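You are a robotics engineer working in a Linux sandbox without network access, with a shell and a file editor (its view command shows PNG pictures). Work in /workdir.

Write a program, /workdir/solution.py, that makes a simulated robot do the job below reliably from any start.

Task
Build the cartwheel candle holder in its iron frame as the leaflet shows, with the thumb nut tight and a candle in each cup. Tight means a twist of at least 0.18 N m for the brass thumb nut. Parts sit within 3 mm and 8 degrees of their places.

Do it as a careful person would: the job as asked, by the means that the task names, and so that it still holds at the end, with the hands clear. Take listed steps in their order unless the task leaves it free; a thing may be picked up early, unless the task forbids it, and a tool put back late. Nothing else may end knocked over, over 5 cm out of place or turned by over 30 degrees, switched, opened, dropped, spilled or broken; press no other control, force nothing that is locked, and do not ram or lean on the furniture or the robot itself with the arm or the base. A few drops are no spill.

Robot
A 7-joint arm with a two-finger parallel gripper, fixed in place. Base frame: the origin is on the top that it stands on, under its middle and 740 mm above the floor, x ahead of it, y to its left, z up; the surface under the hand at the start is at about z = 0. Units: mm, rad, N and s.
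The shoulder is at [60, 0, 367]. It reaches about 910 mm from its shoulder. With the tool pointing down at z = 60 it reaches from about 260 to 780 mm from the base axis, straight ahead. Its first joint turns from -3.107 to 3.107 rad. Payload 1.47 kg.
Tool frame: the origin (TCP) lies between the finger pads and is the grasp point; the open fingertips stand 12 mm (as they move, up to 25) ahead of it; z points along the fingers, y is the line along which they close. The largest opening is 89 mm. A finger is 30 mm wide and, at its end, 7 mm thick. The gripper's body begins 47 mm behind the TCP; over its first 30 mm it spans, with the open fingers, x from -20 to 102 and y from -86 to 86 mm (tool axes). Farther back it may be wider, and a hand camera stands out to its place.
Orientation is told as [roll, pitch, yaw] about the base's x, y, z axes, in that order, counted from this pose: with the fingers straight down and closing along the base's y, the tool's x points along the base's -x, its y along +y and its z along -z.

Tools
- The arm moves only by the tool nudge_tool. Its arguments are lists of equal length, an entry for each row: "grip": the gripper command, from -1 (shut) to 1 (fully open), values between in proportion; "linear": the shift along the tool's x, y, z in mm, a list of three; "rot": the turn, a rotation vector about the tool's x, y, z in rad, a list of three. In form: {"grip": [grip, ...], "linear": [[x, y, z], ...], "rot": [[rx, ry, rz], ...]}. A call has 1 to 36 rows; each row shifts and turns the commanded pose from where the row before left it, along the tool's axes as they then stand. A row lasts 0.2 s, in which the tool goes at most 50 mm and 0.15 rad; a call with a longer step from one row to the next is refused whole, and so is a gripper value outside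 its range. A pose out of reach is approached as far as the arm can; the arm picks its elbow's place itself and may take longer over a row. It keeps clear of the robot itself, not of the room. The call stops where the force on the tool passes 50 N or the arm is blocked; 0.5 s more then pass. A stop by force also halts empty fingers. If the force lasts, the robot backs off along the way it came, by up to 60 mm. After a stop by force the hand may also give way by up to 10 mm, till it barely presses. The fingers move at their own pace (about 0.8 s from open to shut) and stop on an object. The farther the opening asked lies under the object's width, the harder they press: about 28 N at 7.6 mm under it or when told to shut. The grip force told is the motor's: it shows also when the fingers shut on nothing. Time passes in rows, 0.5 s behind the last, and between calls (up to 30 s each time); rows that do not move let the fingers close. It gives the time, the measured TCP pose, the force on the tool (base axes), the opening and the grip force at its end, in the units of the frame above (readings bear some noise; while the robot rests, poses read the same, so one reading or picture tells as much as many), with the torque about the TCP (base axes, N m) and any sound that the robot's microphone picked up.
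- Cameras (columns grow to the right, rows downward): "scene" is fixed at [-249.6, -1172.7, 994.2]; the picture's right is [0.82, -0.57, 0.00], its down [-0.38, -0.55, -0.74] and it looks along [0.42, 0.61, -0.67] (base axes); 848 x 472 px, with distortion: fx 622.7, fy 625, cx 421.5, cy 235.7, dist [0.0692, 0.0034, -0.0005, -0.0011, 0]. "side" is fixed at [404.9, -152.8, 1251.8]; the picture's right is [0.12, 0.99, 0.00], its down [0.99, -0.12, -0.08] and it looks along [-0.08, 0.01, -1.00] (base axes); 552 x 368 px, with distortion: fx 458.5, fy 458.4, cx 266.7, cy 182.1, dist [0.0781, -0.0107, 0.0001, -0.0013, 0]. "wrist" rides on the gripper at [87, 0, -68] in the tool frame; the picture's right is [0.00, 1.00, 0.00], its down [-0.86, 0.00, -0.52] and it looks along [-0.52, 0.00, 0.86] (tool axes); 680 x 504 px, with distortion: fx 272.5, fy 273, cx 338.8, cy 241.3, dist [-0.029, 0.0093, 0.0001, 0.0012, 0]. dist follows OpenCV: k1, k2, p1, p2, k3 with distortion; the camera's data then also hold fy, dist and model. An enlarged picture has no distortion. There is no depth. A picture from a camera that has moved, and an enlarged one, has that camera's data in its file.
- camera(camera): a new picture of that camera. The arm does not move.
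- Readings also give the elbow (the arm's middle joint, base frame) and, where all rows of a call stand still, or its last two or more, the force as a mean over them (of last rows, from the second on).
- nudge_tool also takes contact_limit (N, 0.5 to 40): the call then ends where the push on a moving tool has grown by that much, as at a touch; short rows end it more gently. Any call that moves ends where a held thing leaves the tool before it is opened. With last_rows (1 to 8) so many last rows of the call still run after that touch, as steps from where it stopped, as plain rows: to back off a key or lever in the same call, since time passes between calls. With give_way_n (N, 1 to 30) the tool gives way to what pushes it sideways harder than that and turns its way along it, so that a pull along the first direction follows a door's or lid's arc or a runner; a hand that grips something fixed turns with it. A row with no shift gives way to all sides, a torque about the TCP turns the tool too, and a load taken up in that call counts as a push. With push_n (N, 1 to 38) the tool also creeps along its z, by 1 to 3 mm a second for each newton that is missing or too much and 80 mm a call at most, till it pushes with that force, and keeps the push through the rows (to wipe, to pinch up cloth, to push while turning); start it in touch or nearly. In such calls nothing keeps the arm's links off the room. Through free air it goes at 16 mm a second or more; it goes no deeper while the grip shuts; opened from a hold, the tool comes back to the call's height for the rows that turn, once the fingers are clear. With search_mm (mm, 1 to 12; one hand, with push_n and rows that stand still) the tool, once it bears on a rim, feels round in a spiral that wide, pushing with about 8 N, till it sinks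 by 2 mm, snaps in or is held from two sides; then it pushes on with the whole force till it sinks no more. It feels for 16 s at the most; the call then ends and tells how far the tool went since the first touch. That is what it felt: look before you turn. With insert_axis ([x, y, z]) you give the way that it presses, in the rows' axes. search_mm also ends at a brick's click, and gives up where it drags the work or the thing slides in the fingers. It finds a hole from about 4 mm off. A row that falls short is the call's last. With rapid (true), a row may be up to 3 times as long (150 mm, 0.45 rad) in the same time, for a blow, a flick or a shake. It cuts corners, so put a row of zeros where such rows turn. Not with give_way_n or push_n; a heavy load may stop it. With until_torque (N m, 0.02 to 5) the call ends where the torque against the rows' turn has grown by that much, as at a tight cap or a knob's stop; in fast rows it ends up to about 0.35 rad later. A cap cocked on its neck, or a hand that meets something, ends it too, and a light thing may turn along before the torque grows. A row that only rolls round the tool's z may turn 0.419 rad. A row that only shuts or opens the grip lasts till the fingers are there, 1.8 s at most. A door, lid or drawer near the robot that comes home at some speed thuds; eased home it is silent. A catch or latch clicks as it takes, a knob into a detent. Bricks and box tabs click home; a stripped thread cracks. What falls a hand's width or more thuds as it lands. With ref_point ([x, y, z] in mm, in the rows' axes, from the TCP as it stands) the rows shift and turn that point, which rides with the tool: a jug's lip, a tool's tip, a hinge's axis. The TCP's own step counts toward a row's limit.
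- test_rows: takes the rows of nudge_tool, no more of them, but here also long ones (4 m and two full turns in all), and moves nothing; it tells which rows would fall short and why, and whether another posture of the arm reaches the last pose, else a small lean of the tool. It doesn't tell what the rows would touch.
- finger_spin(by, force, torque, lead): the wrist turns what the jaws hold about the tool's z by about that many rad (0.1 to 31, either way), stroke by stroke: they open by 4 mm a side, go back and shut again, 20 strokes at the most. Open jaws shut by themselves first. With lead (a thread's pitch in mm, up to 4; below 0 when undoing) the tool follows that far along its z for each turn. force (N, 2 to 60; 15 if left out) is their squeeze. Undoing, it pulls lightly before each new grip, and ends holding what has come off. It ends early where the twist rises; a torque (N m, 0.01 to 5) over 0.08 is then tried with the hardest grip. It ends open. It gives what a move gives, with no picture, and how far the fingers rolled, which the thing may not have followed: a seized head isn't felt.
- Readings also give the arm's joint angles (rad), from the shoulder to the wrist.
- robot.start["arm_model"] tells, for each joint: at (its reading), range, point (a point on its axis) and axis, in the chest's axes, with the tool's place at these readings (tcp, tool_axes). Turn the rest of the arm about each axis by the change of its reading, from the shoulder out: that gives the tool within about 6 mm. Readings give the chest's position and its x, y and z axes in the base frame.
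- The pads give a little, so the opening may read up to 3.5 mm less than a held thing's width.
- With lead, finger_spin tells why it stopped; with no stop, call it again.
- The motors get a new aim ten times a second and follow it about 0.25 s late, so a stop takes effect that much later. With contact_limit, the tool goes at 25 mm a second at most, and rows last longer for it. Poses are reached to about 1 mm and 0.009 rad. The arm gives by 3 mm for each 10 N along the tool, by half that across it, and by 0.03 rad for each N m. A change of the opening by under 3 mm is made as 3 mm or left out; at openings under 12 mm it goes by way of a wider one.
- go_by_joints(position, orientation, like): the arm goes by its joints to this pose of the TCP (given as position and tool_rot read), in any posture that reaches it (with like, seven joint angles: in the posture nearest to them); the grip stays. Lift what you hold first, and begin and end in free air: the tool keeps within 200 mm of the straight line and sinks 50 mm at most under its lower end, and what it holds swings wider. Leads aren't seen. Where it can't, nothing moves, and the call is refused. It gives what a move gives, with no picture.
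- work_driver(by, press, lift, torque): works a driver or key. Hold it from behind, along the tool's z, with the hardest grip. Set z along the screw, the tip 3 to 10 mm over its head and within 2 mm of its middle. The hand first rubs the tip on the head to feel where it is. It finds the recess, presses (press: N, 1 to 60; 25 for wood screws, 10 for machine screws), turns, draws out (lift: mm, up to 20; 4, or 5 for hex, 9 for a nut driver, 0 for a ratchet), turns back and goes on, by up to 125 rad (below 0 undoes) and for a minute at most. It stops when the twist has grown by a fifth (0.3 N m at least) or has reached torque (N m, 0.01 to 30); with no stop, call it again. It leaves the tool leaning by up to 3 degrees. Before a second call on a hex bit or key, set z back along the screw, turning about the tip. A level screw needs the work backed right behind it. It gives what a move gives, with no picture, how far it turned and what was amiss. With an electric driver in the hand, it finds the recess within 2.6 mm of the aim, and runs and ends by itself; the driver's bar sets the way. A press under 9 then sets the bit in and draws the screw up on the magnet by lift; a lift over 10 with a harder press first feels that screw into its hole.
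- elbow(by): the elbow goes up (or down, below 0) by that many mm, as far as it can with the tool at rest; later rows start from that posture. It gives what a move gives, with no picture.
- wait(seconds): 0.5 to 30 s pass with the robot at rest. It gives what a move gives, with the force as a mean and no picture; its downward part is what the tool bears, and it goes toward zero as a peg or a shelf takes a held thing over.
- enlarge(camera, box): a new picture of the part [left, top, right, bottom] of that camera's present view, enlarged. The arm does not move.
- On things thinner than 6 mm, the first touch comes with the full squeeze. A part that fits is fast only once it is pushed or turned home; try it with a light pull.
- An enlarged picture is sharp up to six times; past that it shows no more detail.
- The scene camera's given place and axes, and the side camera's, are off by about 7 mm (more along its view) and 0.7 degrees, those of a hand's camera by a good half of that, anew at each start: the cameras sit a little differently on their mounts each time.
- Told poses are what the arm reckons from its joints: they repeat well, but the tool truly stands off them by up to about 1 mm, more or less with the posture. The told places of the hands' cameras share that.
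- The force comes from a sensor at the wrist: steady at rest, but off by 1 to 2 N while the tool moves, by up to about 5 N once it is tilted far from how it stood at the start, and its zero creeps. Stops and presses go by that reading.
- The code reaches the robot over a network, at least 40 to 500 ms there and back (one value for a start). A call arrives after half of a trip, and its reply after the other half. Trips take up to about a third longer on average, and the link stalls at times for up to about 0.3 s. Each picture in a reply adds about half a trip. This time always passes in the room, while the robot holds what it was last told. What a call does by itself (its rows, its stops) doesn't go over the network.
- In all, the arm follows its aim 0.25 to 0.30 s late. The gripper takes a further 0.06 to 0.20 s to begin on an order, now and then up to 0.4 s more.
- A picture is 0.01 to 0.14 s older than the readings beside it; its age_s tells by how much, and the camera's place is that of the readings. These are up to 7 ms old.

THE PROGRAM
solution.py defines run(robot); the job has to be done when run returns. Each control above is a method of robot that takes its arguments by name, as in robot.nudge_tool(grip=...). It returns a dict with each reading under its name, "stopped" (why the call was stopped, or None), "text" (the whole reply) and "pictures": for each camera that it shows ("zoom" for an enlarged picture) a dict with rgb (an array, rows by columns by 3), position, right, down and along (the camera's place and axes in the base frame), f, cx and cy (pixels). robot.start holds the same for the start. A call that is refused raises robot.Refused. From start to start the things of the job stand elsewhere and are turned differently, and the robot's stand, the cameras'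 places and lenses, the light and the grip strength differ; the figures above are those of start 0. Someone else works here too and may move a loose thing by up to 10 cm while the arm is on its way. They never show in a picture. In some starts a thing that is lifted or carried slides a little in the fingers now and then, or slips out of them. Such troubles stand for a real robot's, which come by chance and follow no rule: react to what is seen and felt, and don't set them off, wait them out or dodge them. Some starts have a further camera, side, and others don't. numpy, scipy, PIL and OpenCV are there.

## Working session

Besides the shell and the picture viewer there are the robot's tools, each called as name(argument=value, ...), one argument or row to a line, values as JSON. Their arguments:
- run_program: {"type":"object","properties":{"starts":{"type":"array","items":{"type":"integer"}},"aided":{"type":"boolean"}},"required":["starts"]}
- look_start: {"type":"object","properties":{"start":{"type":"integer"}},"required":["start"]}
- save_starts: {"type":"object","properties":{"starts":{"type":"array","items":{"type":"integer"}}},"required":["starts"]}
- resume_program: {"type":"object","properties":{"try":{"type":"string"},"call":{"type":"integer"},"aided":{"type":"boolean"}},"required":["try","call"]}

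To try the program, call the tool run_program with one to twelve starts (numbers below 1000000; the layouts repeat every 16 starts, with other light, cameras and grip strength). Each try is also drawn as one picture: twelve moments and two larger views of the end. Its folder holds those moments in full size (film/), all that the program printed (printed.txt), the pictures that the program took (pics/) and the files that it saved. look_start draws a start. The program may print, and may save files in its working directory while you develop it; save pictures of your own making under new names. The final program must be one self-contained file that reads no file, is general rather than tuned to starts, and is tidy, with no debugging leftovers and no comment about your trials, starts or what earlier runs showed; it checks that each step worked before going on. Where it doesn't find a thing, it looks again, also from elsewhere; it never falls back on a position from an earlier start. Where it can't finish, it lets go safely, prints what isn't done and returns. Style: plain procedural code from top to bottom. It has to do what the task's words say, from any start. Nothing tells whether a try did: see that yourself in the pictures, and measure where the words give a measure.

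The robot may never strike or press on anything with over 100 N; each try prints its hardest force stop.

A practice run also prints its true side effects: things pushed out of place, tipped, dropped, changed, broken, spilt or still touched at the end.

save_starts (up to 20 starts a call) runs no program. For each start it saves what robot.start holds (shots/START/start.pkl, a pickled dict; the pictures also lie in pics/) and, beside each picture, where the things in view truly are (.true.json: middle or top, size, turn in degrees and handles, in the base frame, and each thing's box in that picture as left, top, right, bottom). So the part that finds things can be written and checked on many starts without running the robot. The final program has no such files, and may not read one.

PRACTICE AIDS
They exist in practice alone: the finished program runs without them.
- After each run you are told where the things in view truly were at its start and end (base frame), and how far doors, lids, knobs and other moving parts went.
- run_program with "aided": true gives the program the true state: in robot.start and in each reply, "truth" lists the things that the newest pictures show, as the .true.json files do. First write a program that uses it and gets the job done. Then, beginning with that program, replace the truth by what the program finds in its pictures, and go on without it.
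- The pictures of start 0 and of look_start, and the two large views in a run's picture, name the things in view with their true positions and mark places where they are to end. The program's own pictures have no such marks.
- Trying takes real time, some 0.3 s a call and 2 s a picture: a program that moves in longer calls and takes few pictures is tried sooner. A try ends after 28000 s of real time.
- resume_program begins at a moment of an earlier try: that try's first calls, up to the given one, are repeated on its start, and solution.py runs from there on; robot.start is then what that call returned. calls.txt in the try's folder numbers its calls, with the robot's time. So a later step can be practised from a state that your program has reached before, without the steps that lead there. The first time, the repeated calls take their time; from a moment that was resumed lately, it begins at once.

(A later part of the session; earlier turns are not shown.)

```bash
cd /workdir && cat dev/src/a_head.py dev/src/b0_shapes.py dev/src/b1_hand.py
```

```text
import heapq
from functools import lru_cache
from itertools import product
from types import SimpleNamespace as Record

import cv2
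import numpy as np
from scipy.spatial import cKDTree, distance
from scipy.spatial.transform import Rotation

PI = np.pi
X, Y, Z = np.eye(3)
DOWN = np.diag([-1.0, 1.0, -1.0, 1.0])      # fingers straight down, closing along the base's y

S = Record()                                # everything known about the robot and the table


class Trouble(Exception):
    """A step did not work."""


# ---------------------------------------------------------------- poses (4 x 4 matrices, mm)

def shift(x=0.0, y=0.0, z=0.0):
    T = np.eye(4)
    T[:3, 3] = x, y, z
    return T


def turn(vector):
    T = np.eye(4)
    T[:3, :3] = cv2.Rodrigues(np.array(vector, float))[0]
    return T


def flat(x, y, z, yaw):
    return shift(x, y, z) @ turn(yaw * Z)


def inverse(T):
    return np.linalg.inv(T)


def apply(T, points):
    return points @ T[:3, :3].T + T[:3, 3]


def rotvec(T):
    return Rotation.from_matrix(T[:3, :3]).as_rotvec()


def norm(v):
    return np.linalg.norm(v, axis=-1)


def unit(v):
    return v / np.maximum(norm(v), 1e-9)[..., None]


def wrap(angle, period=2 * PI):
    return (angle + period / 2) % period - period / 2


def heading(T):
    return np.arctan2(T[1, 0], T[0, 0])


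def halfway(A, B):
    return shift(*(B - A)[:3, 3] / 2) @ A @ turn(rotvec(inverse(A) @ B) / 2)


def between(A, B, step, angle):
    """Poses on the straight way from A to B, without A."""
    way, spin = B[:3, 3] - A[:3, 3], rotvec(inverse(A) @ B)
    n = int(max(1, np.ceil(norm(way) / step), np.ceil(norm(spin) / angle)))
    return [shift(*way * k / n) @ A @ turn(spin * k / n) for k in range(1, n + 1)]


# ---------------------------------------------------------------- solids

def arc(radius, first=0.0, last=None, n=32):
    """Points on an arc (degrees), or on a whole circle."""
    angles = np.linspace(first, first + 360 if last is None else last, n, endpoint=last is not None)
    return radius * np.c_[np.cos(np.radians(angles)), np.sin(np.radians(angles))]


def level(outline, z):
    return np.c_[np.array(outline, float), np.full(len(outline), z)]


def loft(*rings):
    """The faces of the solid through these anticlockwise rings."""
    faces = [] if np.allclose(rings[0], rings[-1]) else [rings[0][::-1], rings[-1]]
    for a, b in zip(rings, rings[1:]):
        faces += list(np.stack([a, np.roll(a, -1, 0), np.roll(b, -1, 0), b], 1))
    return faces


def prism(outline, bottom, top):
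    return loft(level(outline, bottom), level(outline, top))


def box(x0, x1, y0, y1, z0, z1):
    return prism([(x0, y0), (x1, y0), (x1, y1), (x0, y1)], z0, z1)


def lathe(profile, n=32):
    return loft(*[level(arc(radius, n=n), z) for radius, z in profile])


def moved(T, faces):
    return [apply(T, face) for face in faces]


def solid(material, faces, marks=(), spacing=2.5):
    """A shape with its faces, points along its edges and a cloud of points on it. Marks are loops seen on a face."""
    normals = unit(np.array([np.cross(face, np.roll(face, -1, 0)).sum(0) for face in faces]))
    sides = {}
    for face, normal in zip(faces, normals):
        for a, b in zip(face, np.roll(face, -1, 0)):
            sides.setdefault(frozenset([tuple(a.round(3)), tuple(b.round(3))]), []).append((a, b, normal))
    edges = [(*s[0], s[1][2], s[0][2] @ s[1][2] < 0.85) for s in sides.values() if len(s) == 2]
    for mark in marks:
        normal = unit(np.cross(mark, np.roll(mark, -1, 0)).sum(0))
        edges += [(a, b, normal, normal, True) for a, b in zip(mark, np.roll(mark, -1, 0))]
    a, b, left, right, sharp = map(np.array, zip(*edges))
    counts = np.ceil(norm(b - a) / spacing).astype(int)
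    edge = np.repeat(np.arange(len(a)), counts)
    points = a[edge] + (b - a)[edge] * np.concatenate([(np.arange(n) + 0.5) / n for n in counts])[:, None]
    cloud = [points, *faces]
    for p, q, r, s in (face for face in faces if len(face) == 4):
        u, v = np.meshgrid(*[np.linspace(0, 1, 2 + int(norm(side) / spacing / 2)) for side in (q - p, s - p)])
        cloud.append(p + np.c_[u.ravel(), v.ravel(), (u * v).ravel()] @ [q - p, s - p, p - q + r - s])
    cloud = np.vstack(cloud)
    cloud = cloud[np.unique((cloud / spacing).round(), axis=0, return_index=True)[1]]
    middle = (cloud.min(0) + cloud.max(0)) / 2
    return Record(material=material, normals=normals, starts=np.cumsum([0] + [len(face) for face in faces[:-1]]),
                  tails=np.vstack(faces), heads=np.vstack([np.roll(face, -1, 0) for face in faces]),
                  points=points, along=unit(b - a)[edge], left=left[edge], right=right[edge], sharp=sharp[edge],
                  weight=(norm(b - a) / counts / spacing)[edge], cloud=cloud, middle=middle,
                  radius=norm(cloud - middle).max())


def behind(shape, pose, eye, points):
    """Which of the points the shape hides from the eye."""
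    eye, rays = apply(inverse(pose), eye), (points - eye) @ pose[:3, :3]
    nearest = np.clip(rays @ (shape.middle - eye) / norm(rays) ** 2, 0, 1)
    hidden = norm(eye + rays * nearest[:, None] - shape.middle) < shape.radius
    if hidden.any():
        rays, tails, heads = rays[hidden], shape.tails - eye, shape.heads - eye
        across = np.cross(rays, [0.31, 0.83, 0.46])
        above = across @ heads.T > 0
        crossing = ((across @ tails.T > 0) != above) & ((rays @ np.cross(tails, heads).T > 0) == above)
        slope = rays @ shape.normals.T
        depth = (tails[shape.starts] * shape.normals).sum(1) / np.minimum(slope, -1e-9)
        hidden[hidden] = (np.logical_xor.reduceat(crossing, shape.starts, 1) & (slope < 0) & (depth > 0)
                          & (depth < 1 - 0.6 / norm(rays)[:, None])).any(1)
    return hidden


# ---------------------------------------------------------------- the kit

SHEET = turn(PI / 6 * Y) @ turn(-PI / 2 * Z) @ turn(PI / 2 * X)       # the leaflet's page leans back by 30 degrees


def frame_shape():
    faces = lathe([(120, 10), (144.5, 10), (144.5, 25), (141.6, 25), (141.5, 13), (120, 13), (120, 10)], 72)
    faces += prism(arc(27), 10, 13)
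    faces += loft(*[level(arc(radius, 30, n=6), z) for radius, z in ((9.24, 13), (9.24, 29.5), (4.9, 37))])
    faces += lathe([(4, 37), (4, 62.3), (3.2, 63.5)], 16)
    roof = [(-4.1, 13), (4.1, 13), (4.1, 29.5), (1.1, 35.3), (-1.1, 35.3), (-4.1, 29.5)]
    divider = moved(turn(PI / 2 * Z) @ turn(PI / 2 * X), prism(roof, 114, 141.5))
    for angle in (60, 180, 300):
        faces += moved(turn(np.radians(angle) * Z), box(25, 120, -9, 9, 10, 12.9) + divider)
    return solid("iron", faces, spacing=4)


def rim_shape():
    """Its origin is the wheel's middle, level with its underside."""
    def ends(radius):
        return 60 - np.degrees(np.arcsin(4.35 / radius))
    outer, side = arc(140, -ends(140), ends(140), 25), np.degrees(np.arcsin(6.35 / 112))
    inner = [arc(112, ends(112), 30 + side, 6), arc(112, 30 - side, side - 30, 12), arc(112, -30 - side, -ends(112), 6)]
    notch = [apply(turn(angle * Z), level([(126, 6.35), (126, -6.35)], 0))[:, :2] for angle in (PI / 6, -PI / 6)]
    faces = prism(np.vstack([outer, *inner]), 0, 13)
    faces += prism(np.vstack([outer, inner[0], notch[0], inner[1], notch[1], inner[2]]), 13, 26)
    return solid("wood", faces, [level(arc(4.4, n=16) + (126, 0), 26)])


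def hub_shape():
    side = np.degrees(np.arcsin(6.35 / 28))
    lobes = [arc(28, angle + side, angle + 60 - side, 5) for angle in range(0, 360, 60)]
    slots = [apply(turn(k * PI / 3 * Z), level([(15, -6.35), (15, 6.35)], 0))[:, :2] for k in range(6)]
    faces = prism(np.vstack(lobes), 0, 13) + prism(np.vstack([np.vstack(pair) for pair in zip(slots, lobes)]), 13, 26)
    return solid("wood", faces, [level(arc(9.6, n=6), 26)])


def spoke_shape():
    """It lies along x, with its origin in its middle."""
    def section(half, chamfer, z):
        h, c = half, half - chamfer
        return level([(h, -c), (h, c), (c, h), (-c, h), (-h, c), (-h, -c), (-c, -h), (c, -h)], z)
    half = [(7.5, 3, 41), (6, 1.2, 41), (6, 1.2, 53.8), (4.8, 0.5, 55)]
    rings = [section(h, c, -z) for h, c, z in half[::-1]] + [section(h, c, z) for h, c, z in half]
    return solid("wood", moved(turn(PI / 2 * Y), loft(*rings)))


def washer_shape():
    return solid("iron", lathe([(28, 0), (28, 3), (11, 3), (11, 13), (4.5, 13), (4.5, 0.5)], 48))


def nut_shape():
    return solid("brass", lathe([(8, 0), (8, 3), (14, 3), (14, 13), (13, 16.5), (10.5, 19.8), (6, 22.3), (0.5, 23)]))


def cup_shape():
    return solid("brass", lathe([(3, 0), (4, 1), (4, 9), (14, 9), (24, 12.5), (24, 14), (12.75, 12), (12.75, 33.5),
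                        (14.25, 36), (12.2, 36), (11.4, 33.5), (11.4, 13)], 40))


def candle_shape():
    return solid("wax", lathe([(11, 0), (11, 85), (9, 94), (1, 102), (0.7, 102.1), (0.7, 107)]))


def block_shape():
    """Its two rows of holes run along y."""
    return solid("pine", box(-62.5, 62.5, -110, 110, 0, 20), spacing=4)


def leaflet_shape():
    """It faces -x, with its origin under the middle of its lower edge."""
    panels = [(x, x + 100.5, y, y + 87.5) for x in (-201, -100.5, 0, 100.5) for y in (99, 186.5)]
    marks = [box(*panel, -1, 0)[1] for panel in panels + [(-201, 0, 11, 99), (0, 201, 11, 99)]]
    faces = moved(SHEET, box(-210, 210, 3, 305, -3, 0)) + box(6, 160, -210, 210, 0, 3)
    for y in (-125, 129):
        faces += moved(shift(y=y) @ turn(PI / 2 * X), prism([(8, 3.1), (158, 3.1), (150, 250)], 0, 4))
    return solid("table", faces, moved(SHEET, marks), spacing=5)


def stand_shape():
    """The robot's own foot, plate, first link and mast."""
    faces = lathe([(125, 0), (125, 70)], 24) + box(-138, 138, -130, 217, 70, 100)
    faces += moved(shift(60), lathe([(63, 100), (55, 330)], 16)) + moved(shift(-100, 168), lathe([(32, 100), (32, 900)], 12))
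    return solid("iron", faces, spacing=5)


def read_kit():
    """Each kind of thing: how many there are, the turn after which it looks the same, and the ways it may rest."""
    def kind(shape, count, period, *rests):
        poses = [shift(*-apply(turn(tilt * Y), shape.middle)[:2], z) @ turn(tilt * Y) for tilt, z in rests or [(0, 0)]]
        return Record(shape=shape, count=count, period=np.radians(period), rests=poses)
    S.kinds = dict(frame=kind(frame_shape(), 1, 120), block=kind(block_shape(), 1, 180), rim=kind(rim_shape(), 3, 360),
                   hub=kind(hub_shape(), 1, 60), spoke=kind(spoke_shape(), 6, 180, (0, 7.5)),
                   candle=kind(candle_shape(), 3, 0, (0, 0), (PI / 2, 11)), nut=kind(nut_shape(), 1, 0),
                   cup=kind(cup_shape(), 3, 0, (0, 0), (0.69, 2.5)), washer=kind(washer_shape(), 1, 0))
    S.things = [Record(kind="stand", shape=stand_shape(), pose=np.eye(4), seat=None)]


def make_thing(kind, pose):
    return Record(kind=kind, shape=S.kinds[kind].shape, pose=pose, seat=None, score=0.0)


def forget(thing):
    S.things = [other for other in S.things if other is not thing]


def things_of(kind):
    return [thing for thing in S.things if thing.kind == kind]


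# ---------------------------------------------------------------- the hand

def fingertip(gap):
    """How far the fingertips stand ahead of the TCP."""
    return float(np.interp(gap, [0, 13, 27, 40, 54, 71, 89], [24.6, 25.1, 25.2, 24.2, 22.2, 18.5, 12.3]))


def hand_boxes(gap):
    """Boxes (x0, x1, y0, y1, z0, z1) in the tool frame that hold the hand; the first four are the fingers."""
    tip, pad = fingertip(gap), gap / 2
    link, link_z = (np.interp(gap, [0, 27, 40, 62, 89], v) for v in ([52, 65, 70, 78, 86], [-38, -44, -48, -55, -68]))
    side = [(-15.5, 15.5, pad, pad + 7.5, tip - 9, tip), (-15.5, 15.5, pad, pad + 14.5, tip - 42, tip - 9),
            (-16, 16, min(pad, 10), pad + 18, -60, tip - 42), (-9, 9, 10, (pad + 18 + link) / 2 + 4, -80, (tip - 42 + link_z) / 2),
            (-9, 9, 0, link + 2, -105, link_z)]
    both = [(x0, x1, *sorted((s * y0, s * y1)), z0, z1) for x0, x1, y0, y1, z0, z1 in side for s in (1, -1)]
    return np.array(both + [(-26, 31, -52, 52, -100, -47), (-39, 39, -56, 56, -185, -100), (-45, 45, -45, 45, -300, -185),
                            (-58, -26, -19, 19, -122, -79), (72, 111, -24, 24, -104, -63), (31, 90, -12, 12, -130, -88)])


@lru_cache(None)
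def hand_shape(gap):
    """What of the hand can hide things from its camera."""
    return solid("iron", [face for b in hand_boxes(gap)[:11] for face in box(*(b + [-2, 2, -1, 1, -2, 2]))], spacing=50)
```

```bash
cd /workdir && cat dev/src/b_arm.py dev/src/c_cam.py
```

```text
# ---------------------------------------------------------------- the arm's kinematics

def read_arm_model():
    model, chest = S.robot.start["arm_model"], np.array(S.robot.start["chest position"])
    tool = shift(*(chest + model["tcp"]))
    tool[:3, :3] = Rotation.from_matrix(np.array(model["tool_axes"]).T).as_matrix()
    S.arm = Record(at=np.array(model["at"]), points=chest + model["point"], tool=tool,
                   axes=unit(np.array(model["axis"])), limits=np.array(model["range"]) + [0.1, -0.1])
    S.arm.limits[3, 0] = 0.68               # the elbow is never quite straight
    S.shoulder = S.arm.points[0]


def forward(q):
    """The tool's pose at the joint angles q, and each joint's place and axis."""
    T, points, axes = np.eye(4), [], []
    for point, axis, angle in zip(S.arm.points, S.arm.axes, q - S.arm.at):
        points.append(apply(T, point))
        axes.append(T[:3, :3] @ axis)
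        step = turn(axis * angle)
        step[:3, 3] = point - step[:3, :3] @ point
        T = T @ step
    return T @ S.arm.tool, np.array(points), np.array(axes)


def posture(T, q=None, swing=0.0):
    """Joint angles for the tool pose T, near q or else with the elbow up and swung aside; None if out of reach."""
    low, high = S.arm.limits.T
    wrist = apply(T, -247 * Z) - S.shoulder
    if norm(wrist) > 722:
        return None
    if q is None:
        q = np.array([np.arctan2(wrist[1], wrist[0]) - 0.7 * swing, 0.1, swing, 1.7, 0, 1.3, 0])
        q[6] = heading(inverse(forward(q)[0]) @ T)
    q = np.clip(q, low, high)
    for _ in range(40):
        now, points, axes = forward(q)
        error = np.r_[(T - now)[:3, 3] / 300, rotvec(T @ inverse(now))]
        if norm(error) < 2e-4:
            return q
        J = np.c_[np.cross(axes, now[:3, 3] - points) / 300, axes].T
        ease = np.array([1, 1, 0.05, 1, 1, 1, 1])
        for _ in range(2):
            step = ease * (J.T @ np.linalg.solve(J * ease @ J.T + 1e-4 * np.eye(6), error))
            ease = ease * ((q + step > low) & (q + step < high) | (q > low) & (q < high))
        q = np.clip(q + step * min(1, 0.4 / np.abs(step).max(initial=1e-9)), low, high)
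    return None


# ---------------------------------------------------------------- the robot's controls

def note(reply):
    """Keeps the readings of a reply."""
    S.tool = shift(*reply["position"])
    S.tool[:3, :3] = Rotation.from_euler("xyz", reply["tool_rot"]).as_matrix() @ DOWN[:3, :3]
    S.joints = np.array(reply["joint angles"])
    S.gap, S.force = reply["finger_gap"], np.array(reply["ft_force"])
    debug_reply(reply)  #dbg
    return reply


def rows_for(poses):
    steps = [inverse(A) @ B for A, B in zip([S.aim] + poses, poses)]
    return dict(grip=[float(np.clip(S.opening / 44.4 - 1, -1, 1))] * len(steps),
                linear=[step[:3, 3].tolist() for step in steps],
                rot=[rotvec(step).tolist() for step in steps])


def arrived(goal, slack):
    return norm((S.tool - goal)[:3, 3]) < slack and norm(rotvec(inverse(goal) @ S.tool)) < slack / 100


def follow(poses, **options):
    """Moves the tool through the poses, a row each. Returns why it stopped short, or None.

    The rows are relative, so the pose that the arm is thought to aim at is drawn towards the readings."""
    for first in range(0, len(poses), 36):
        some = poses[first:first + 36]
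        stopped = note(S.robot.nudge_tool(**rows_for(some), **options))["stopped"]
        S.aim = S.tool if stopped else some[-1]
        if stopped:
            return stopped
    if arrived(S.aim, 3):
        S.aim = halfway(S.aim, S.tool)
    return None


def move(T, step=40.0, **options):
    return follow(between(S.aim, T, step, 0.14), **options)


def set_opening(opening):
    S.opening = opening
    follow([S.aim])


def set_posture(T, q):
    angles = Rotation.from_matrix((T @ DOWN)[:3, :3]).as_euler("xyz")
    reply = note(S.robot.go_by_joints(position=T[:3, 3].tolist(), orientation=angles.tolist(), like=q.tolist()))
    S.aim = S.tool if reply["stopped"] else T
    return reply["stopped"] or follow([S.aim])


# ---------------------------------------------------------------- the wrist camera

def read_camera_model():
    picture = S.robot.start["pictures"]["wrist"]
    camera = shift(*picture["position"])
    camera[:3, :3] = Rotation.from_matrix(np.array([picture[axis] for axis in ("right", "down", "along")]).T).as_matrix()
    S.mount = inverse(S.tool) @ camera
    S.told_mount = S.mount  #dbg
    S.lens = Record(size=np.array(picture["rgb"].shape[1::-1]), f=picture["f"],
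                    centre=np.array([picture["cx"], picture["cy"]]))


def make_view(rgb, f, centre, tool, gap):
    tones = cv2.GaussianBlur(np.sqrt(rgb.astype(np.float32) / 255), (0, 0), 0.8)
    return Record(rgb=rgb, tones=tones, f=f, centre=np.array(centre), tool=tool, gap=gap)


def photograph(points, margin):
    """An enlarged picture from the wrist camera that shows the points and this many mm around them."""
    seen = apply(inverse(S.tool @ S.mount), np.atleast_2d(points))
    depth = np.maximum(seen[:, 2:], 40)
    low = (S.lens.centre + S.lens.f * (seen[:, :2] - margin) / depth).min(0).clip(0, S.lens.size)
    high = (S.lens.centre + S.lens.f * (seen[:, :2] + margin) / depth).max(0).clip(0, S.lens.size)
    half = max(0.2, ((high - low) / S.lens.size).max()) * S.lens.size / 2
    middle = np.clip((low + high) / 2, half, S.lens.size - half)
    window = np.rint(np.r_[middle - half, middle + half]).astype(int).tolist()
    picture = S.robot.enlarge(camera="wrist", box=window)["pictures"]["zoom"]
    view = make_view(np.array(picture["rgb"]), picture["f"], (picture["cx"], picture["cy"]), S.tool, S.gap)
    debug_view(view)  #dbg
    return view


def project(view, points):
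    """Pixels and depths of points in the base frame."""
    seen = apply(inverse(view.tool @ S.mount), points)
    return view.centre + view.f * seen[..., :2] / np.maximum(seen[..., 2:], 1), seen[..., 2]


def in_picture(view, pixels, margin=3):
    return ((pixels > margin) & (pixels < np.array(view.rgb.shape[1::-1]) - 1 - margin)).all(-1)


def sample(image, pixels):
    return cv2.remap(image, pixels.astype(np.float32), None, cv2.INTER_LINEAR, borderMode=cv2.BORDER_REPLICATE)


def pose_to_see(point, reach, yaw, slant=0.0):
    """The tool pose that has the point in the clear upper half of the picture, seen at this slant from above."""
    camera = flat(*point, yaw - PI / 2) @ turn((PI - slant) * X) @ shift(z=-reach) @ turn(-0.28 * X)
    return camera @ inverse(S.mount)


def ramp(value, none, full):
    return np.clip((value - none) / (full - none), 0, 1)


def likeness(material, tones):
    """How much (0 to 1) these colours look like the material."""
    red, green, blue = np.moveaxis(np.log((tones ** 2 + 0.012) / S.white), -1, 0)
    warm, yellow = red - blue, 2 * green - red - blue
    if material == "iron":
        return ramp(warm, 0.45, 0.3) * ramp(red, -0.7, -1.1)
    if material == "table":
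        return ramp(np.abs(warm), 0.35, 0.2) * ramp(red, -0.9, -0.5) * ramp(yellow, 0.3, 0.15)
    if material == "pine":
        return ramp(warm, 0.2, 0.32) * ramp(warm, 0.68, 0.55) * ramp(red, -0.8, -0.4)
    golden = ramp(yellow / np.maximum(warm, 0.4), 0.17, 0.3)
    return ramp(warm, 0.42, 0.62) * dict(wood=1 - golden, brass=golden, wax=golden * ramp(warm, 1.6, 1.25))[material]


def silhouette(shape, corners, size, used=None):
    """The pixels that the shape covers when the corners of its faces lie at these pixels."""
    mask = np.zeros(size, np.uint8)
    corners, ends = np.rint(np.clip(corners, -1e4, 1e4) * 8).astype(np.int32), np.r_[shape.starts[1:], len(corners)]
    for start, end in np.c_[shape.starts, ends][slice(None) if used is None else used].tolist():
        cv2.fillPoly(mask, [corners[start:end]], 1, shift=3)
    return mask


# ---------------------------------------------------------------- fitting shapes to the edges in pictures

def in_sight(view, points, things):
    """Which points lie in the picture, hidden neither by the things nor by the hand."""
    pixels, depth = project(view, points)
    seen, eye = in_picture(view, pixels) & (depth > 20), (view.tool @ S.mount)[:3, 3]
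    for thing in [Record(shape=hand_shape(round(view.gap)), pose=view.tool), *things]:
        seen[seen] = ~behind(thing.shape, thing.pose, eye, points[seen])
    return seen


def visible_edges(thing, view, others):
    """Points on the thing's edges that this view should show, with their directions and weights."""
    shape = thing.shape
    rays = (inverse(thing.pose) @ view.tool @ S.mount)[:3, 3] - shape.points
    left, right = (rays * shape.left).sum(1) > 0, (rays * shape.right).sum(1) > 0
    points = apply(thing.pose, shape.points)
    index = np.flatnonzero(((left != right) | left & shape.sharp) & in_picture(view, project(view, points)[0]))
    index = index[::1 + len(index) // 900]
    index = index[in_sight(view, points[index], [*others, thing])]
    return points[index], shape.along[index] @ thing.pose[:3, :3].T, shape.weight[index], (left != right)[index]


def edge_profiles(thing, view, others, about, reach):
    """The contrast across each visible edge point, and how the point moves with the thing and with the camera."""
    points, along, weights, turning = visible_edges(thing, view, others)
    if len(points) < 8:
        return None
    camera = view.tool @ S.mount
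    pixels, depth = project(view, points)
    tangent = unit(project(view, points + 0.1 * along)[0] - pixels)
    normal = tangent @ [[0, 1], [-1, 0]]
    scale = view.f / np.median(depth)
    half = int(2 * max(2.5, reach * scale)) + 1
    line = pixels[:, None] + normal[:, None] * np.arange(-half - 6, half + 7)[:, None] / 2
    tones = sum(sample(view.tones, line + k * tangent[:, None]) for k in (-2, 0, 2)) / 3
    mask = silhouette(thing.shape, project(view, apply(thing.pose, thing.shape.tails))[0], view.rgb.shape[:2])
    before, after = sample(mask, pixels[:, None] + normal[:, None] * [[-3], [3]]).T.astype(int)
    outline = turning * (before - after)
    like = cv2.blur(likeness(thing.shape.material, tones), (5, 1))
    gain = np.clip(0.5 + 0.7 * outline[:, None] * (like[:, 2:-10] - like[:, 10:-2]), 0, 1)
    push = np.c_[normal, -(normal * (pixels - view.centre)).sum(1) / view.f] * (view.f / depth)[:, None]
    local = push @ camera[:3, :3].T @ about[:3, :3]
    rates = np.c_[local, np.cross(apply(inverse(about), points), local),
                  -push, -np.cross(apply(inverse(camera), points), push)]
    return Record(contrast=norm(tones[:, 7:-5] - tones[:, 5:-7]), gain=gain, rates=rates, scale=scale, half=half,
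                  weights=weights * np.where(outline, 1, 0.5 * before * after), outline=outline != 0)


def nearest_edges(found):
    """How far (pixels) the picture's edge lies from each edge point, and how clear it is."""
    contrast, rows = found.contrast, np.arange(len(found.contrast))
    peaks = (contrast[:, 1:-1] >= contrast[:, 2:]) & (contrast[:, 1:-1] > contrast[:, :-2])
    offsets = np.arange(1 - found.half, found.half)
    best = (peaks * np.sqrt(contrast * found.gain ** 2)[:, 1:-1] * np.exp(-(offsets / found.half) ** 2)).argmax(1)
    a, b, c = (contrast[rows, best + k] for k in range(3))
    fraction = np.clip((a - c) / np.minimum(2 * (a - 2 * b + c), -1e-9), -0.5, 0.5)
    clear = (b * found.gain[rows, best + 1]) ** 2
    return (offsets[best] + fraction) / 2, peaks[rows, best] * clear / (clear + 0.012 ** 2)


def twist(step):
    return shift(*step[:3]) @ turn(step[3:])


def fit(thing, views, spread, about=None, others=None, riders=(), mount_spread=np.zeros(6)):
    """Moves the thing's pose onto the edges in the views and returns the share of its edges that are seen there.

    spread tells how far it may be off along and about the axes of the pose `about` (by default the base's axes
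    at its middle), mount_spread the same for the camera on its mount. The riders move with the thing."""
    about = shift(*centre_of(thing)) if about is None else about
    group = [(one, one.pose, [other for other in (S.things if others is None else others) if other is not one])
             for one in (thing, *riders)]
    spread, state, mount = np.r_[spread, mount_spread], np.zeros(12), S.mount
    doubt = 2.5 * max(spread[:3].max(), spread[3:6].max() * thing.shape.radius / 2, spread[6:9].max())
    share = 0.0
    for stage, reach in enumerate((doubt, min(doubt / 2, 2), min(doubt / 4, 1), 0.5, 0.4)):
        founds = [edge_profiles(one, view, rest, about @ twist(state[:6]), reach) for one, _, rest in group for view in views]
        founds = [found for found in founds if found]
        if not founds:
            return 0.0
        if stage == 0:
            state = best_guess(founds, spread)
        else:
            offsets, clear = np.hstack([nearest_edges(found) for found in founds])
            rates = np.vstack([found.rates for found in founds]) * spread
            outline = np.concatenate([found.outline for found in founds])
            weights = np.concatenate([found.weights for found in founds]) * np.where(outline, 1, stage / 4) + 1e-9
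            noise = np.concatenate([np.full(len(f.weights), np.hypot(0.4, f.scale * reach / 4)) for f in founds])
            prior, step = state / np.maximum(spread, 1e-12), np.zeros(12)
            for _ in range(6):
                misfit = (offsets - rates @ step) / noise
                w = weights * clear / (1 + misfit ** 2) / noise ** 2 * min(1, 60 * len(founds) / weights.sum())
                step = np.linalg.solve(rates.T * w @ rates + np.eye(12), rates.T * w @ offsets - prior)
            state = state + step * spread
            share = np.average(clear * (np.abs(misfit) < 2), weights=weights * (0.3 + outline))
        for one, first, _ in group:
            one.pose = about @ twist(state[:6]) @ inverse(about) @ first
        S.mount = mount @ twist(state[6:])
    return share


def best_guess(founds, spread):
    """Among many guesses, the step that brings most edge points onto contrast."""
    draws = np.random.default_rng(0).normal(size=(1200, 12))
    guesses = np.zeros((1, 12))
    for width in (1.1, 0.4, 0.15):
        guesses = np.vstack([guesses, np.repeat(guesses, 1200 // len(guesses), 0) + width * draws * (spread > 0)])
        merit = 0
        for found in founds:
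            some = slice(None, None, 1 + len(found.weights) // 250)
            contrast = (found.gain * found.contrast / (found.contrast + 0.05))[some]
            blur = max(0.5, width * found.half / 12)
            contrast = np.pad(cv2.GaussianBlur(contrast, (0, 1), blur), ((0, 0), (1, 1)))
            cells = np.rint(2 * (guesses * spread) @ found.rates[some].T).astype(int) + found.half + 1
            cells = np.clip(cells, 0, contrast.shape[1] - 1)
            merit += contrast[np.arange(len(contrast)), cells] @ found.weights[some] * some.step
        merit = merit * (1 - 0.004 * (guesses ** 2).sum(1))
        guesses = guesses[np.argsort(-merit)[:30]]
    return guesses[0] * spread


def centre_of(thing):
    return apply(thing.pose, thing.shape.middle)
```

```bash
cd /workdir && cat dev/src/d_find.py dev/src/e_plan.py
```

```text
# ---------------------------------------------------------------- finding things

def read_white(views):
    """The table's colour: the commonest bright grey."""
    colours = np.vstack([view.tones[::8, ::8].reshape(-1, 3) for view in views]) ** 2
    S.white = np.median(colours[(colours.min(1) > 0.35) & (colours.min(1) > 0.8 * colours.max(1))], 0)


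def covered(view, things):
    """The pixels of the view that show the hand or one of the things."""
    mask = np.zeros(view.rgb.shape[:2], np.uint8)
    for thing in [Record(shape=hand_shape(round(view.gap)), pose=view.tool), *things]:
        pixels, depth = project(view, apply(thing.pose, thing.shape.tails))
        if in_picture(view, pixels, -300).any():
            mask |= silhouette(thing.shape, pixels, mask.shape, np.minimum.reduceat(depth, thing.shape.starts) > 5)
    return mask


def plan_view(views, images, cells, z):
    """The images laid out on the level z, each cell mostly from the view that sees it most steeply."""
    points = np.dstack([cells, np.full(cells.shape[:2], z)]).astype(np.float32)
    total, weights = 0, 1e-12
    for view, image in zip(views, images):
        pixels = project(view, points)[0]
        steep = unit((view.tool @ S.mount)[:3, 3] - points)[..., 2]
        values = sample(image, pixels)
        weight = in_picture(view, pixels, 0) * np.isfinite(values) * steep ** 16
        total, weights = total + weight * np.nan_to_num(values), weights + weight
    return (total / weights).astype(np.float32)


def grid(middle, half, cell):
    steps = np.arange(-half, half + 1, cell)
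    return np.stack(np.meshgrid(middle[0] + steps, middle[1] + steps), -1)


def find_leaflet(views):
    """The leaflet is where dark drawings and blank paper lie at the right places and heights."""
    rows = {48: ([-100, 100], [-175, -25, 25, 175]), 125: ([-150, -50, 50, 150], [-230, 230]), 170: ([], [-150, -50, 50, 150]),
            225: ([-150, -50, 50, 150], []), 288: ([-170, -110, -50, 50, 110, 170], [])}
    cells, inks = grid(S.shoulder, 900, 6), []
    for view in views:
        red = cv2.resize(view.tones[..., 0], None, fx=0.5, fy=0.5, interpolation=cv2.INTER_AREA)
        ink = np.minimum(cv2.morphologyEx(red, cv2.MORPH_BLACKHAT, np.ones((17, 17))), 0.2)
        inks.append(cv2.resize(cv2.GaussianBlur(ink, (0, 0), 5), view.rgb.shape[1::-1]))
    layers = {up: plan_view(views, inks, cells, apply(SHEET, up * Y)[2]) for up in rows}
    guesses = []
    for yaw in np.arange(-PI, PI, 0.04):
        score = 0
        for up, (dark, blank) in rows.items():
            for side in dark + blank:
                offset = np.rint(apply(turn(yaw * Z) @ SHEET, np.array([side, up, 0]))[1::-1] / -6).astype(int)
                score = score + np.roll(np.minimum(layers[up], 0.08), offset, (0, 1)) * (1 if side in dark else -1)
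        guesses.append((score.max(), yaw, np.unravel_index(score.argmax(), score.shape)))
    _, yaw, cell = max(guesses)
    leaflet = Record(kind="leaflet", shape=leaflet_shape(), pose=flat(*cells[cell], 0, yaw), seat=None)
    fit(leaflet, views, [8, 8, 0, 0, 0, 0.04])
    leaflet.score = fit(leaflet, views, [2, 2, 0, 0, 0, 0.01])
    return leaflet


def yaws_for(kind, rest, step):
    """The turns to try for a thing that rests this way."""
    period = kind.period if rest[2, 2] > 0.99 else 2 * PI
    return np.linspace(0, period, max(1, int(period * kind.shape.radius / step)), endpoint=False)


def candidates(name, views, middle, half, cell=3.0):
    """Poses, the best first, at which the kind's outline is filled with its colour and has little of it around."""
    kind, cells = S.kinds[name], grid(middle, half, cell)
    images = [np.where(covered(view, [t for t in S.things if t.kind != "block"]), np.nan,
                       likeness(kind.shape.material, view.tones)).astype(np.float32) for view in views]
    grounds = [np.maximum(covered(view, S.things), likeness("table", view.tones)).astype(np.float32) for view in views]
    z = min(15, kind.shape.middle[2] + kind.rests[0][2, 3])
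    colour = plan_view(views, images, cells, z)
    clutter = np.maximum(colour, 0.7 - plan_view(views, grounds, cells, z))
    size = int(kind.shape.radius / cell) + 7
    best, poses, which = np.zeros_like(colour), [], np.zeros(colour.shape, int)
    for rest in kind.rests:
        for yaw in yaws_for(kind, rest, 9):
            poses.append(turn(yaw * Z) @ rest)
            inside = silhouette(kind.shape, apply(poses[-1], kind.shape.tails)[:, :2] / cell + size, (2 * size + 1,) * 2)
            around = cv2.dilate(inside, np.ones((9, 9))) - cv2.dilate(inside, np.ones((3, 3)))
            score = cv2.filter2D(colour, -1, inside / inside.sum()) - cv2.filter2D(clutter, -1, around / around.sum())
            which[score > best], best = len(poses) - 1, np.maximum(best, score)
    peaks = np.argwhere((best == cv2.dilate(best, np.ones((9, 9)))) & (best > 0.3))
    peaks = sorted(map(tuple, peaks), key=lambda peak: -best[peak])
    return [shift(*cells[peak]) @ poses[which[peak]] for peak in peaks[:kind.count + 5]]


def best_views(thing, views, count=3):
    """The views that show most of the thing."""
    points = apply(thing.pose, thing.shape.cloud[::1 + len(thing.shape.cloud) // 60])
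    others = [other for other in S.things if other is not thing and other.kind != "block"]
    seen = [in_sight(view, points, others).mean() * np.clip(unit((view.tool @ S.mount)[:3, 3] - points[0])[2], 0.6, 1)
            for view in views]
    return [views[i] for i in np.argsort(seen)[::-1][:count] if seen[i] > max(0.2, 0.6 * max(seen))]


def presence(thing, views):
    """How well (0 to 1) the thing's outline in the views is filled with its colour, with none of it around."""
    alike = ("brass", "wax") if thing.shape.material in ("brass", "wax") else (thing.shape.material,)
    others = [other for other in S.things if other is not thing
              and (other.shape.material in alike or other.kind in ("stand", "leaflet", "candle"))]
    sums = np.full(5, 1e-9)
    for view in views:
        pixels, depth = project(view, apply(thing.pose, thing.shape.tails))
        if depth.min() < 20 or not in_picture(view, pixels).any():
            continue
        width = 2 * int(6 * view.f / depth.mean()) + 1
        inside = silhouette(thing.shape, pixels, view.rgb.shape[:2])
        around = cv2.dilate(inside, np.ones((width, width))) > inside
        clear = covered(view, others) == 0
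        filled, spilled = (likeness(thing.shape.material, view.tones[clear & (mask > 0)]) for mask in (inside, around))
        sums += filled.sum(), len(filled), spilled.sum(), len(spilled), inside.sum()
    return sums[0] / max(sums[1], 0.6 * sums[4]) * (1 - sums[2] / sums[3]) ** (1 if thing.kind == "frame" else 2)


def refit(thing, views, doubt):
    """Slides and turns a resting thing onto its picture; returns how sure it is that it is there."""
    kind = S.kinds[thing.kind]
    spin = 0 if thing.pose[2, 2] > 0.99 and not kind.period else doubt * min(0.05, 1.5 / kind.shape.radius)
    if thing.kind == "rim" and doubt > 2:
        fit(thing, views, [doubt, doubt, 0, 0, 0, spin])
        fit(thing, views, [0, 0, 0, 0, 0, doubt / 25], about=thing.pose)
    thing.score = fit(thing, views, [doubt, doubt, 0, 0, 0, spin]) ** 0.25 * presence(thing, views)
    return thing.score


def settle(name, pose, views):
    """The thing of this kind that fits the views best near the pose, in any of the ways that it may rest."""
    kind, poses = S.kinds[name], [pose]
    views = best_views(make_thing(name, pose), views)
    x, y, _ = apply(pose, kind.shape.middle)
    if name == "hub":
        poses += [pose @ turn(angle * Z) for angle in (-PI / 9, PI / 9)]
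    if name == "cup" and pose[2, 3] < 5:
        poses = [flat(x, y, 0, yaw) @ rest for rest in kind.rests for yaw in yaws_for(kind, rest, 20)]
    tries = [make_thing(name, pose) for pose in poses]
    for thing in tries:
        if refit(thing, views, 4) < 0.2:
            break
    return max(tries, key=lambda thing: thing.score)


def block_seats(name):
    """Where the block holds candles and cups."""
    z = dict(candle=5, cup=11).get(name)
    return [block.pose @ shift(x, y, z) for block in things_of("block") for x in (-35, 35) for y in (-80, 0, 80) if z]


def find(name, views, middle, half):
    """Adds the things of this kind that the views show and that are not known yet."""
    def wanted():
        return len(things_of(name)) < S.kinds[name].count

    def accept(poses):
        for thing in sorted((settle(name, pose, views) for pose in poses), key=lambda thing: -thing.score):
            debug_find(thing)  #dbg
            if wanted() and min(thing.score, presence(thing, best_views(thing, views))) > (0.25 if name == "frame" else 0.5):
                S.things.append(thing)
    if wanted():
        accept(block_seats(name))
    if wanted():
        accept(candidates(name, views, middle, half))


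# ---------------------------------------------------------------- planning free ways

def map_obstacles(ignored=None):
    """Collects points on everything that the arm has to avoid."""
    S.cloud = np.vstack([apply(thing.pose, thing.shape.cloud) for thing in S.things if thing is not ignored])
    S.tree = cKDTree(S.cloud)
    S.tall = S.cloud[(S.cloud[:, 2] > 60) & (norm(S.cloud[:, :2] - S.shoulder[:2]) > 70)][::3]


def room(T, gap, load=None):
    """How far (mm, up to 30) the hand and its load, given as points, stay from the table and the obstacles."""
    boxes = hand_boxes(gap)
    middles, halves = (boxes[:, 1::2] + boxes[:, ::2]) / 2, (boxes[:, 1::2] - boxes[:, ::2]) / 2
    halves[4:] += 3
    points = apply(inverse(T), S.cloud)
    points = points[(np.abs(points - [25, 0, -135]) < [115, 115, 190]).all(1)]
    points = np.ascontiguousarray(points.T, np.float32)
    free = min((np.abs(points - middle[:, None]) - half[:, None]).max(0).min(initial=30) for middle, half in zip(middles, halves))
    free = min(free, (apply(T, middles)[:, 2] - halves @ np.abs(T[2, :3])).min())
    if load is not None:
        load = apply(T, load)
        free = min(free, S.tree.query(load, distance_upper_bound=33)[0].min() - 2.5, load[:, 2].min())
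    return free


def arm_room(q):
    T, joints, _ = forward(q)
    spine = np.vstack([np.linspace(a, b, 7) for a, b in zip(joints[[1, 3, 5]], [*joints[[3, 5]], apply(T, -230 * Z)])])
    return distance.cdist(spine, S.tall).min() - 70


def reach(T):
    """A posture for the tool pose in which the arm is clear of everything, or None."""
    for swing in (0, 0.7, -0.7, 1.4, -1.4):
        q = posture(T, swing=swing)
        if q is not None and arm_room(q) > 0:
            return q
        if q is None and norm(T[:2, 3] - S.shoulder[:2]) > 450:
            return None
    return None


def way_up(T, q, height, gap, load):
    """The corners of a way from T up to the height, if need be after a step aside; None if there is none."""
    for side in [(0, 0), *arc(35, n=8), *arc(80, n=8)] if height > T[2, 3] else []:
        corner = shift(*side) @ T
        top = shift(z=height - T[2, 3]) @ corner
        if room(top, gap, load) > 12 and posture(top, q) is not None:
            if all(room(P, gap, load) > 0.5 for P in between(T, corner, 15, 1) + between(corner, top, 20, 1)):
                return [corner, top]
    return None if height > T[2, 3] else [T]


def to_polar(T):
    """A pose as its azimuth round the shoulder, its radius, its height, its lean (two values) and its turn."""
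    x, y = T[:2, 3] - S.shoulder[:2]
    azimuth = np.arctan2(y, x)
    local = turn(-azimuth * Z) @ T
    lean = np.cross(local[:3, 2], Z)
    lean = unit(lean) * np.arccos(np.clip(-local[2, 2], -1, 1))
    return np.array([azimuth, np.hypot(x, y), T[2, 3], *lean[:2], heading(turn(-lean) @ local)])


def from_polar(polar):
    azimuth, radius, z, *lean, spin = polar
    return flat(*S.shoulder[:2], z, azimuth) @ shift(radius) @ turn([*lean, 0]) @ turn((spin + PI) * Z) @ DOWN


def sweep(first, last):
    """Poses from one polar pose to another, close enough for a row each."""
    steps = norm((last - first) / [36 / max(first[1], last[1]), 36, 36, 0.13, 0.13, 0.13])
    return [from_polar(polar) for polar in np.linspace(first, last, 2 + int(steps))[1:]]


def is_free(poses, q, gap, load, margin):
    """Whether the arm, starting in the posture q, can follow the poses with this much room."""
    if any(room(T, gap, load) < margin for T in poses[::-1]):
        return False
    for T in poses:
        q = posture(T, q)
        if q is None or arm_room(q) < -5:
            return False
    return True


def route(goal, q, gap, load):
    """The lowest free way from the present pose to the goal with the posture q, as poses; None if there is none."""
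    direct = between(S.aim, goal, 15, 0.14)
    if len(direct) < 9 and is_free(direct, S.joints, gap, load, min(8, room(S.aim, gap, load) - 1, room(goal, gap, load) - 1)):
        return [goal]
    for height in (0, 100, 140, 190, 250, 320, 400):
        out = way_up(S.aim, S.joints, height, gap, load)
        back = out and way_up(goal, q, height, gap, load)
        if not back:
            continue
        first, last = to_polar(out[-1]), to_polar(back[-1])
        last[5] += 2 * PI * np.rint((first[5] - last[5] + S.joints[6] - q[6]) / (2 * PI))
        for mix in [(0.5, 0.5, 0.5), *product((0, 1), repeat=3)][:-1]:
            for least in (0, 330):
                via = first + (last - first) * np.repeat(mix, [1, 4, 1])
                via[1] = max(via[1], least)
                poses = sweep(first, via) + sweep(via, last)
                if is_free(poses, S.joints, gap, load, 12):
                    return out + out[-1:] + poses + back[::-1] + [goal]
    return None


def load_points(part, held):
    return apply(held, part.shape.cloud[::1 + len(part.shape.cloud) // 700])


def travel(goal):
    """Brings the tool to the goal, round whatever is in the way."""
    map_obstacles(S.load)
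    q = reach(goal)
    way = q is not None and route(goal, q, max(S.gap, S.opening), S.load and load_points(S.load, S.held))
    if not way:
        raise Trouble("there is no free way")
    stopped = follow([P for A, B in zip([S.aim] + way, way) for P in between(A, B, 40, 0.14)] + [goal])
    debug_travel(goal, q, way, stopped)  #dbg
    if stopped:
        raise Trouble(f"the arm was stopped on its way: {stopped}")
    if not arrived(goal, 3):
        move(goal)
    if not arrived(goal, 3):
        S.aim = S.tool
        if set_posture(goal, q) or not arrived(goal, 4):
            raise Trouble("the arm did not get where it should")


# ---------------------------------------------------------------- choosing grips and seats

# For each kind of part: its width between the fingers, how low on it they may reach, and how deep it sits in its seat.
PARTS = dict(rim=Record(width=29, low=14.5, depth=22), hub=Record(width=56, low=8, depth=51),
             spoke=Record(width=15, low=-5.5, depth=15), washer=Record(width=22, low=4.5, depth=25),
             nut=Record(width=28, low=3.5, depth=12), cup=Record(width=28, low=16, depth=9),
             candle=Record(width=22, low=52, depth=23))
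HOVER = 7                                   # mm between a part and its seat before it goes in


def make_seats():
    """The seats, each with its pose on the thing that bears it."""
    def seats(kind, supports, *poses):
        return [Record(kind=kind, support=support, offset=pose, part=None) for support in supports for pose in poses]
    frame = [Record(part=things_of("frame")[0])]
    rims = seats("rim", frame, *[turn(k * 2 * PI / 3 * Z) @ shift(0.4, 0, 13) for k in range(3)])
    cups = seats("cup", rims, shift(126, 0, 17))
    S.seats = (rims + seats("hub", frame, flat(0, 0, 13, PI / 6))
               + seats("spoke", rims, *[turn(angle * Z) @ shift(70.4, 0, 19) for angle in (-PI / 6, PI / 6)])
               + seats("washer", frame, shift(z=39)) + seats("nut", frame, shift(z=52))
               + cups + seats("candle", cups, shift(z=13)))


def seat_pose(seat):
    return seat.support.part.pose @ seat.offset


def ranked(options, price):
    """Yields the options by their cost, with their price added; a price of None rules an option out."""
    queue = sorted((option.cost + S.whim * S.dice.random(), n, False) for n, option in enumerate(options))
    while queue:
        cost, n, priced = heapq.heappop(queue)
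        extra = None if priced else price(options[n])
        if priced:
            options[n].cost = cost
            yield options[n]
        elif extra is not None:
            heapq.heappush(queue, (cost + extra, n, True))


def effort(T, width, play, lift):
    """What it costs to grip or let go at the tool pose T, with this play for the fingers; None if it cannot be done."""
    above = shift(z=lift) @ T
    if room(T, width + play) < 0.5 or room(T, width) < 0.5 or room(above, width + play) < 0.5:
        return None
    low = reach(T)
    q = None if low is None else reach(above)
    if q is None or np.abs(q - low).max() > 0.8:
        return None
    strain = 0.7 * abs(q[2]) + 1.5 * ramp(low[3], 1.0, 0.68) + 0.3 * ramp(q[3], 2.9, 3.1) + 0.1 * abs(q[6]) + ramp(abs(q[6]), 2.3, 2.95)
    return strain + 2 * ramp(room(shift(z=4) @ T, width + play), 5, 0)


def grips(part):
    """The ways to grip the part: the tool's pose, the play of the open fingers and how the part is then held.

    A far spoke may be taken askew: the fingers turn it as they close."""
    sizes, options = PARTS[part.kind], []
    turns = [(0, turn(a * Z), 0) for a in np.linspace(0, PI, 3 if part.kind == "hub" else 12, endpoint=False)]
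    places = dict(rim=[(3 * abs(a), turn(a * Z) @ flat(125.5, 0, 0, PI / 2), 0) for a in np.linspace(-0.6, 0.6, 9)],
                  spoke=[(abs(x) / 25 + 5 * abs(skew), shift(x), skew)
                         for x in (0, -14, 14, -26, 26) for skew in (0, -0.4, 0.4, -0.8, 0.8)])
    corners = np.array([(x, y * (sizes.width / 2 + 15), fingertip(sizes.width)) for x in (-15.5, 15.5) for y in (-1, 1)])
    for (cost, place, skew), flip, lean in product(places.get(part.kind, turns), (0, PI), np.linspace(-1.2, 1.2, 13)):
        height = sizes.low + 10 * np.cos(lean) + 15.5 * abs(np.sin(lean))
        gripped = part.pose @ place @ turn(skew * Z) @ inverse(place)
        T = gripped @ place @ flat(0, 0, height, flip) @ turn(lean * Y) @ DOWN @ shift(z=10 - fingertip(sizes.width))
        rise, slant = max(0, 1.5 - apply(T, corners)[:, 2].min()), np.arccos(np.clip(-T[2, 2], -1, 1))
        if slant < 0.9 and rise < 10:
            T, awkward = shift(z=rise) @ T, cost + 2 * abs(lean) + 2 * slant + 8 * abs(T[2, 1])
            options += [Record(cost=awkward + extra, tool=T, play=play + 45 * abs(skew), held=inverse(T) @ gripped)
                        for extra, play in ((0, 18), (1, 9))]
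    return options


def choose_seat(part, held):
    """The best free seat for the part, held like this, with the turn that it is given there; None if none will do."""
    sizes, period = PARTS[part.kind], S.kinds[part.kind].period or PI / 12
    if held[2, 2] > (-0.99 if part.kind == "nut" else -0.6):
        return None
    options = [Record(cost=norm(seat_pose(seat)[:2, 3] - S.shoulder[:2]) / 1000, seat=seat, spin=turn(angle * Z))
               for seat in S.seats if seat.kind == part.kind and seat.part is None
               for angle in np.arange(0, 2 * PI - 0.01, period)]

    def price(option):
        return effort(seat_pose(option.seat) @ option.spin @ inverse(held), sizes.width, 8, sizes.depth + HOVER)
    return next(ranked(options, price), None)


def choose_spot(part, held, pose):
    """A pose on the bare table, within easy reach, in which the held part can be put down as it lay in this pose."""
    middle, lowest = apply(pose, part.shape.middle), apply(pose, part.shape.cloud)[:, 2].min()
    spots = S.bare[S.tree.query(level(S.bare, 10))[0] > part.shape.radius + 50]
    costs = np.abs(norm(spots - S.shoulder[:2]) - 450) / 50 + norm(spots - middle[:2]) / 200
    options = [Record(cost=costs[n], pose=flat(*spots[n], -lowest, yaw) @ shift(*-middle[:2]) @ pose)
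               for n in np.argsort(costs)[:60:6] for yaw in np.arange(0, 2 * PI, PI / 6)]
    return next(ranked(options, lambda option: effort(option.pose @ inverse(held), PARTS[part.kind].width, 18, 45)), None)


def choose_grip(part, loyalty=0.0):
    """The best grip, if possible one that serves to seat the part. Loyalty favours the turn that the hand has now."""
    map_obstacles(part)
    options, seats = grips(part), {}
    for option in options:
        option.cost += loyalty * norm(rotvec(inverse(S.aim) @ option.tool))

    def price(option):
        picking = effort(option.tool, PARTS[part.kind].width, option.play, 45)
        if picking is None:
            return None
        key = inverse(option.held)[slice(0, 3) if S.kinds[part.kind].period else 2].round(1) + 0.0
        if key.tobytes() not in seats:
            seats[key.tobytes()] = choose_seat(part, option.held)
        return picking + (seats[key.tobytes()].cost if seats[key.tobytes()] else 7)
    return next(ranked(options, price), None)
```

```bash
cd /workdir && cat dev/debug.py dev/lg.sh dev/show.py dev/build.py; ls; ls -d */ | head -50
```

```text
# ---------------------------------------------------------------- development only
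import pickle, time
np.set_printoptions(precision=2, suppress=True, linewidth=200)
D = Record(n=0, t=0, calls=0, log=open("log.txt", "w"), fits=0)


def debug_say(*words):
    print("%6.1f c%d p%d cpu%d" % (D.t, D.calls, D.n, time.process_time()), *[np.round(w, 2) if isinstance(w, float) else w for w in words], file=D.log, flush=True)


def print(*words, _print=print, **options):
    _print(*words, **options)
    if not options:
        debug_say("PRINT", *words)


def debug_reply(reply):
    D.t = reply["time_s"]
    D.calls += 1
    if reply["stopped"]:
        debug_say("   stopped:", reply["stopped"][:90])
    if "sound" in reply["text"] or "heard" in reply["text"]:
        debug_say("   text:", [l for l in reply["text"].split("\n") if "sound" in l or "heard" in l])


def debug_view(view):
    D.n += 1
    D.calls += 1
    view.number = D.n
    state = [(t.kind, t.pose, bool(t.seat)) for t in S.things]
    pickle.dump(dict(call=D.calls, f=view.f, centre=view.centre, tool=view.tool, gap=view.gap, mount=S.mount, white=getattr(S, "white", None), things=state,
                     load=S.load and S.load.kind, held=getattr(S, "held", None), jpg=cv2.imencode(".png", view.rgb)[1]), open("v%03d.pkl" % D.n, "wb"))


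def debug_find(thing):
    if thing.score > 0.35:
        debug_say("   find", thing.kind, centre_of(thing), thing.score, "tilt", np.arccos(np.clip(thing.pose[2, 2], -1, 1)))


def debug_travel(goal, q, way, stopped):
    if not arrived(goal, 3) or np.abs(q - S.joints).max() > 0.5:
        debug_say("   travel", len(way), "to", goal[:3, 3], "off", (S.tool - goal)[:3, 3], norm(rotvec(inverse(goal) @ S.tool)), "q", q, "is", S.joints)


def debug_overlay(view, things):
    im = (255 * (view.rgb[:, :, ::-1] / 255.) ** 0.7).astype(np.uint8).copy()
    for t in things:
        if t.kind != "stand":
            P = visible_edges(t, view, [o for o in S.things if o is not t])[0]
            for u in project(view, P)[0]:
                cv2.circle(im, (int(round(u[0] * 16)), int(round(u[1] * 16))), 12, (0, 255, 0), -1, cv2.LINE_AA, 4)
    return im


def debug_things(views):
    debug_say("mount", (inverse(S.told_mount) @ S.mount)[:3, 3], 1000 * rotvec(inverse(S.told_mount) @ S.mount), "white", S.white)
    debug_say("things", {k: len(things_of(k)) for k in S.kinds})


def debug_fit(label, part, views):
    debug_say("   fit", label, part.kind, centre_of(part), "yaw", heading(part.pose), "score", part.score, "p", views[-1].number)
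    if label != "far0":
        for view in views:
            pickle.dump([(t.kind, t.pose, bool(t.seat)) for t in S.things], open("f%03d_%s_%s.pkl" % (view.number, label, part.kind), "wb"))


def debug_held(views, pinch, share):
    change = inverse(pinch) @ S.load.pose @ inverse(views[0].tool @ S.held) @ pinch
    debug_say("held", share, change[:3, 3], 1000 * rotvec(change), "gap", S.gap)
#!/bin/bash
# lg.sh RUN [grep pattern]: the compact log
f=$(ls -d /workdir/runs/*$1)/log.txt
grep -v " find \| fit \|changed by as much\| travel " $f | sed 's/ cpu[0-9]*//; s/  */ /g; s/\[ /[/g; s/ \]/]/g' | cut -d' ' -f2- | sed 's/^[0-9.]* //' | grep -E "${2:-.}" | cut -c1-${3:-130}
"""show.py RUN cols scale n1 n2 ...: overlays of the saved views (with the state after the fit where there is one)."""
exec(open('/workdir/dev/lib.py').read())
def load_view(run,n,label=''):
    d=pickle.load(open(f'{run}/v{n:03d}.pkl','rb')); S.mount=d['mount']
    if d['white'] is not None: S.white=d['white']
    v=make_view(cv2.imdecode(d['jpg'],1),d['f'],d['centre'],d['tool'],d['gap']); v.d=d
    fs=sorted(glob.glob(f'{run}/f{n:03d}_{label}*.pkl')); st=pickle.load(open(fs[0],'rb')) if fs else d['things']; v.label=fs[0].split('/')[-1][:-4] if fs else str(n)
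    if not hasattr(S,'stand'): read_kit(); S.stand=S.things[0]; S.leaf=leaflet_shape()
    S.things=[S.stand]
    for k,p,seated in st[1:]:
        t=Record(kind=k,shape=S.leaf,pose=p,seat=None) if k=='leaflet' else make_thing(k,p); t.seated=seated; S.things.append(t)
    return v
def rundir(r): return glob.glob(f'/workdir/runs/*{r}')[0]
if __name__=='__main__':
    run=rundir(sys.argv[1]); ims=[]
    for a in sys.argv[4:]:
        v=load_view(run,int(a.rstrip('r'))); k=float(sys.argv[3])
        im=overlay(v,[] if a.endswith('r') else S.things[1:],k=k,others=S.things); cv2.putText(im,v.label,(4,14),0,.5,(0,0,255),1); ims.append(im)
    mont(ims,'/workdir/tmp/m.png',int(sys.argv[2]))
"""build.py [dev] [extra.py ...]: joins dev/src into solution.py; without 'dev' the debugging lines are left out."""
import sys,glob
args=sys.argv[1:]; dev='dev' in args
text=''.join(open(f).read() for f in sorted(glob.glob('/workdir/dev/src/*.py')))
if dev: text+=open('/workdir/dev/debug.py').read()
else: text=''.join(l for l in text.splitlines(True) if '#dbg' not in l)
for f in args:
    if f!='dev': text+='\n\n'+open(f).read()
open('/workdir/solution.py','w').write(text.rstrip()+'\n')
compile(text,'solution.py','exec'); print(len(text.splitlines()),'lines')
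dev
pics
runs
shots
solution.py
start0
tmp
dev/
pics/
runs/
shots/
start0/
tmp/
```

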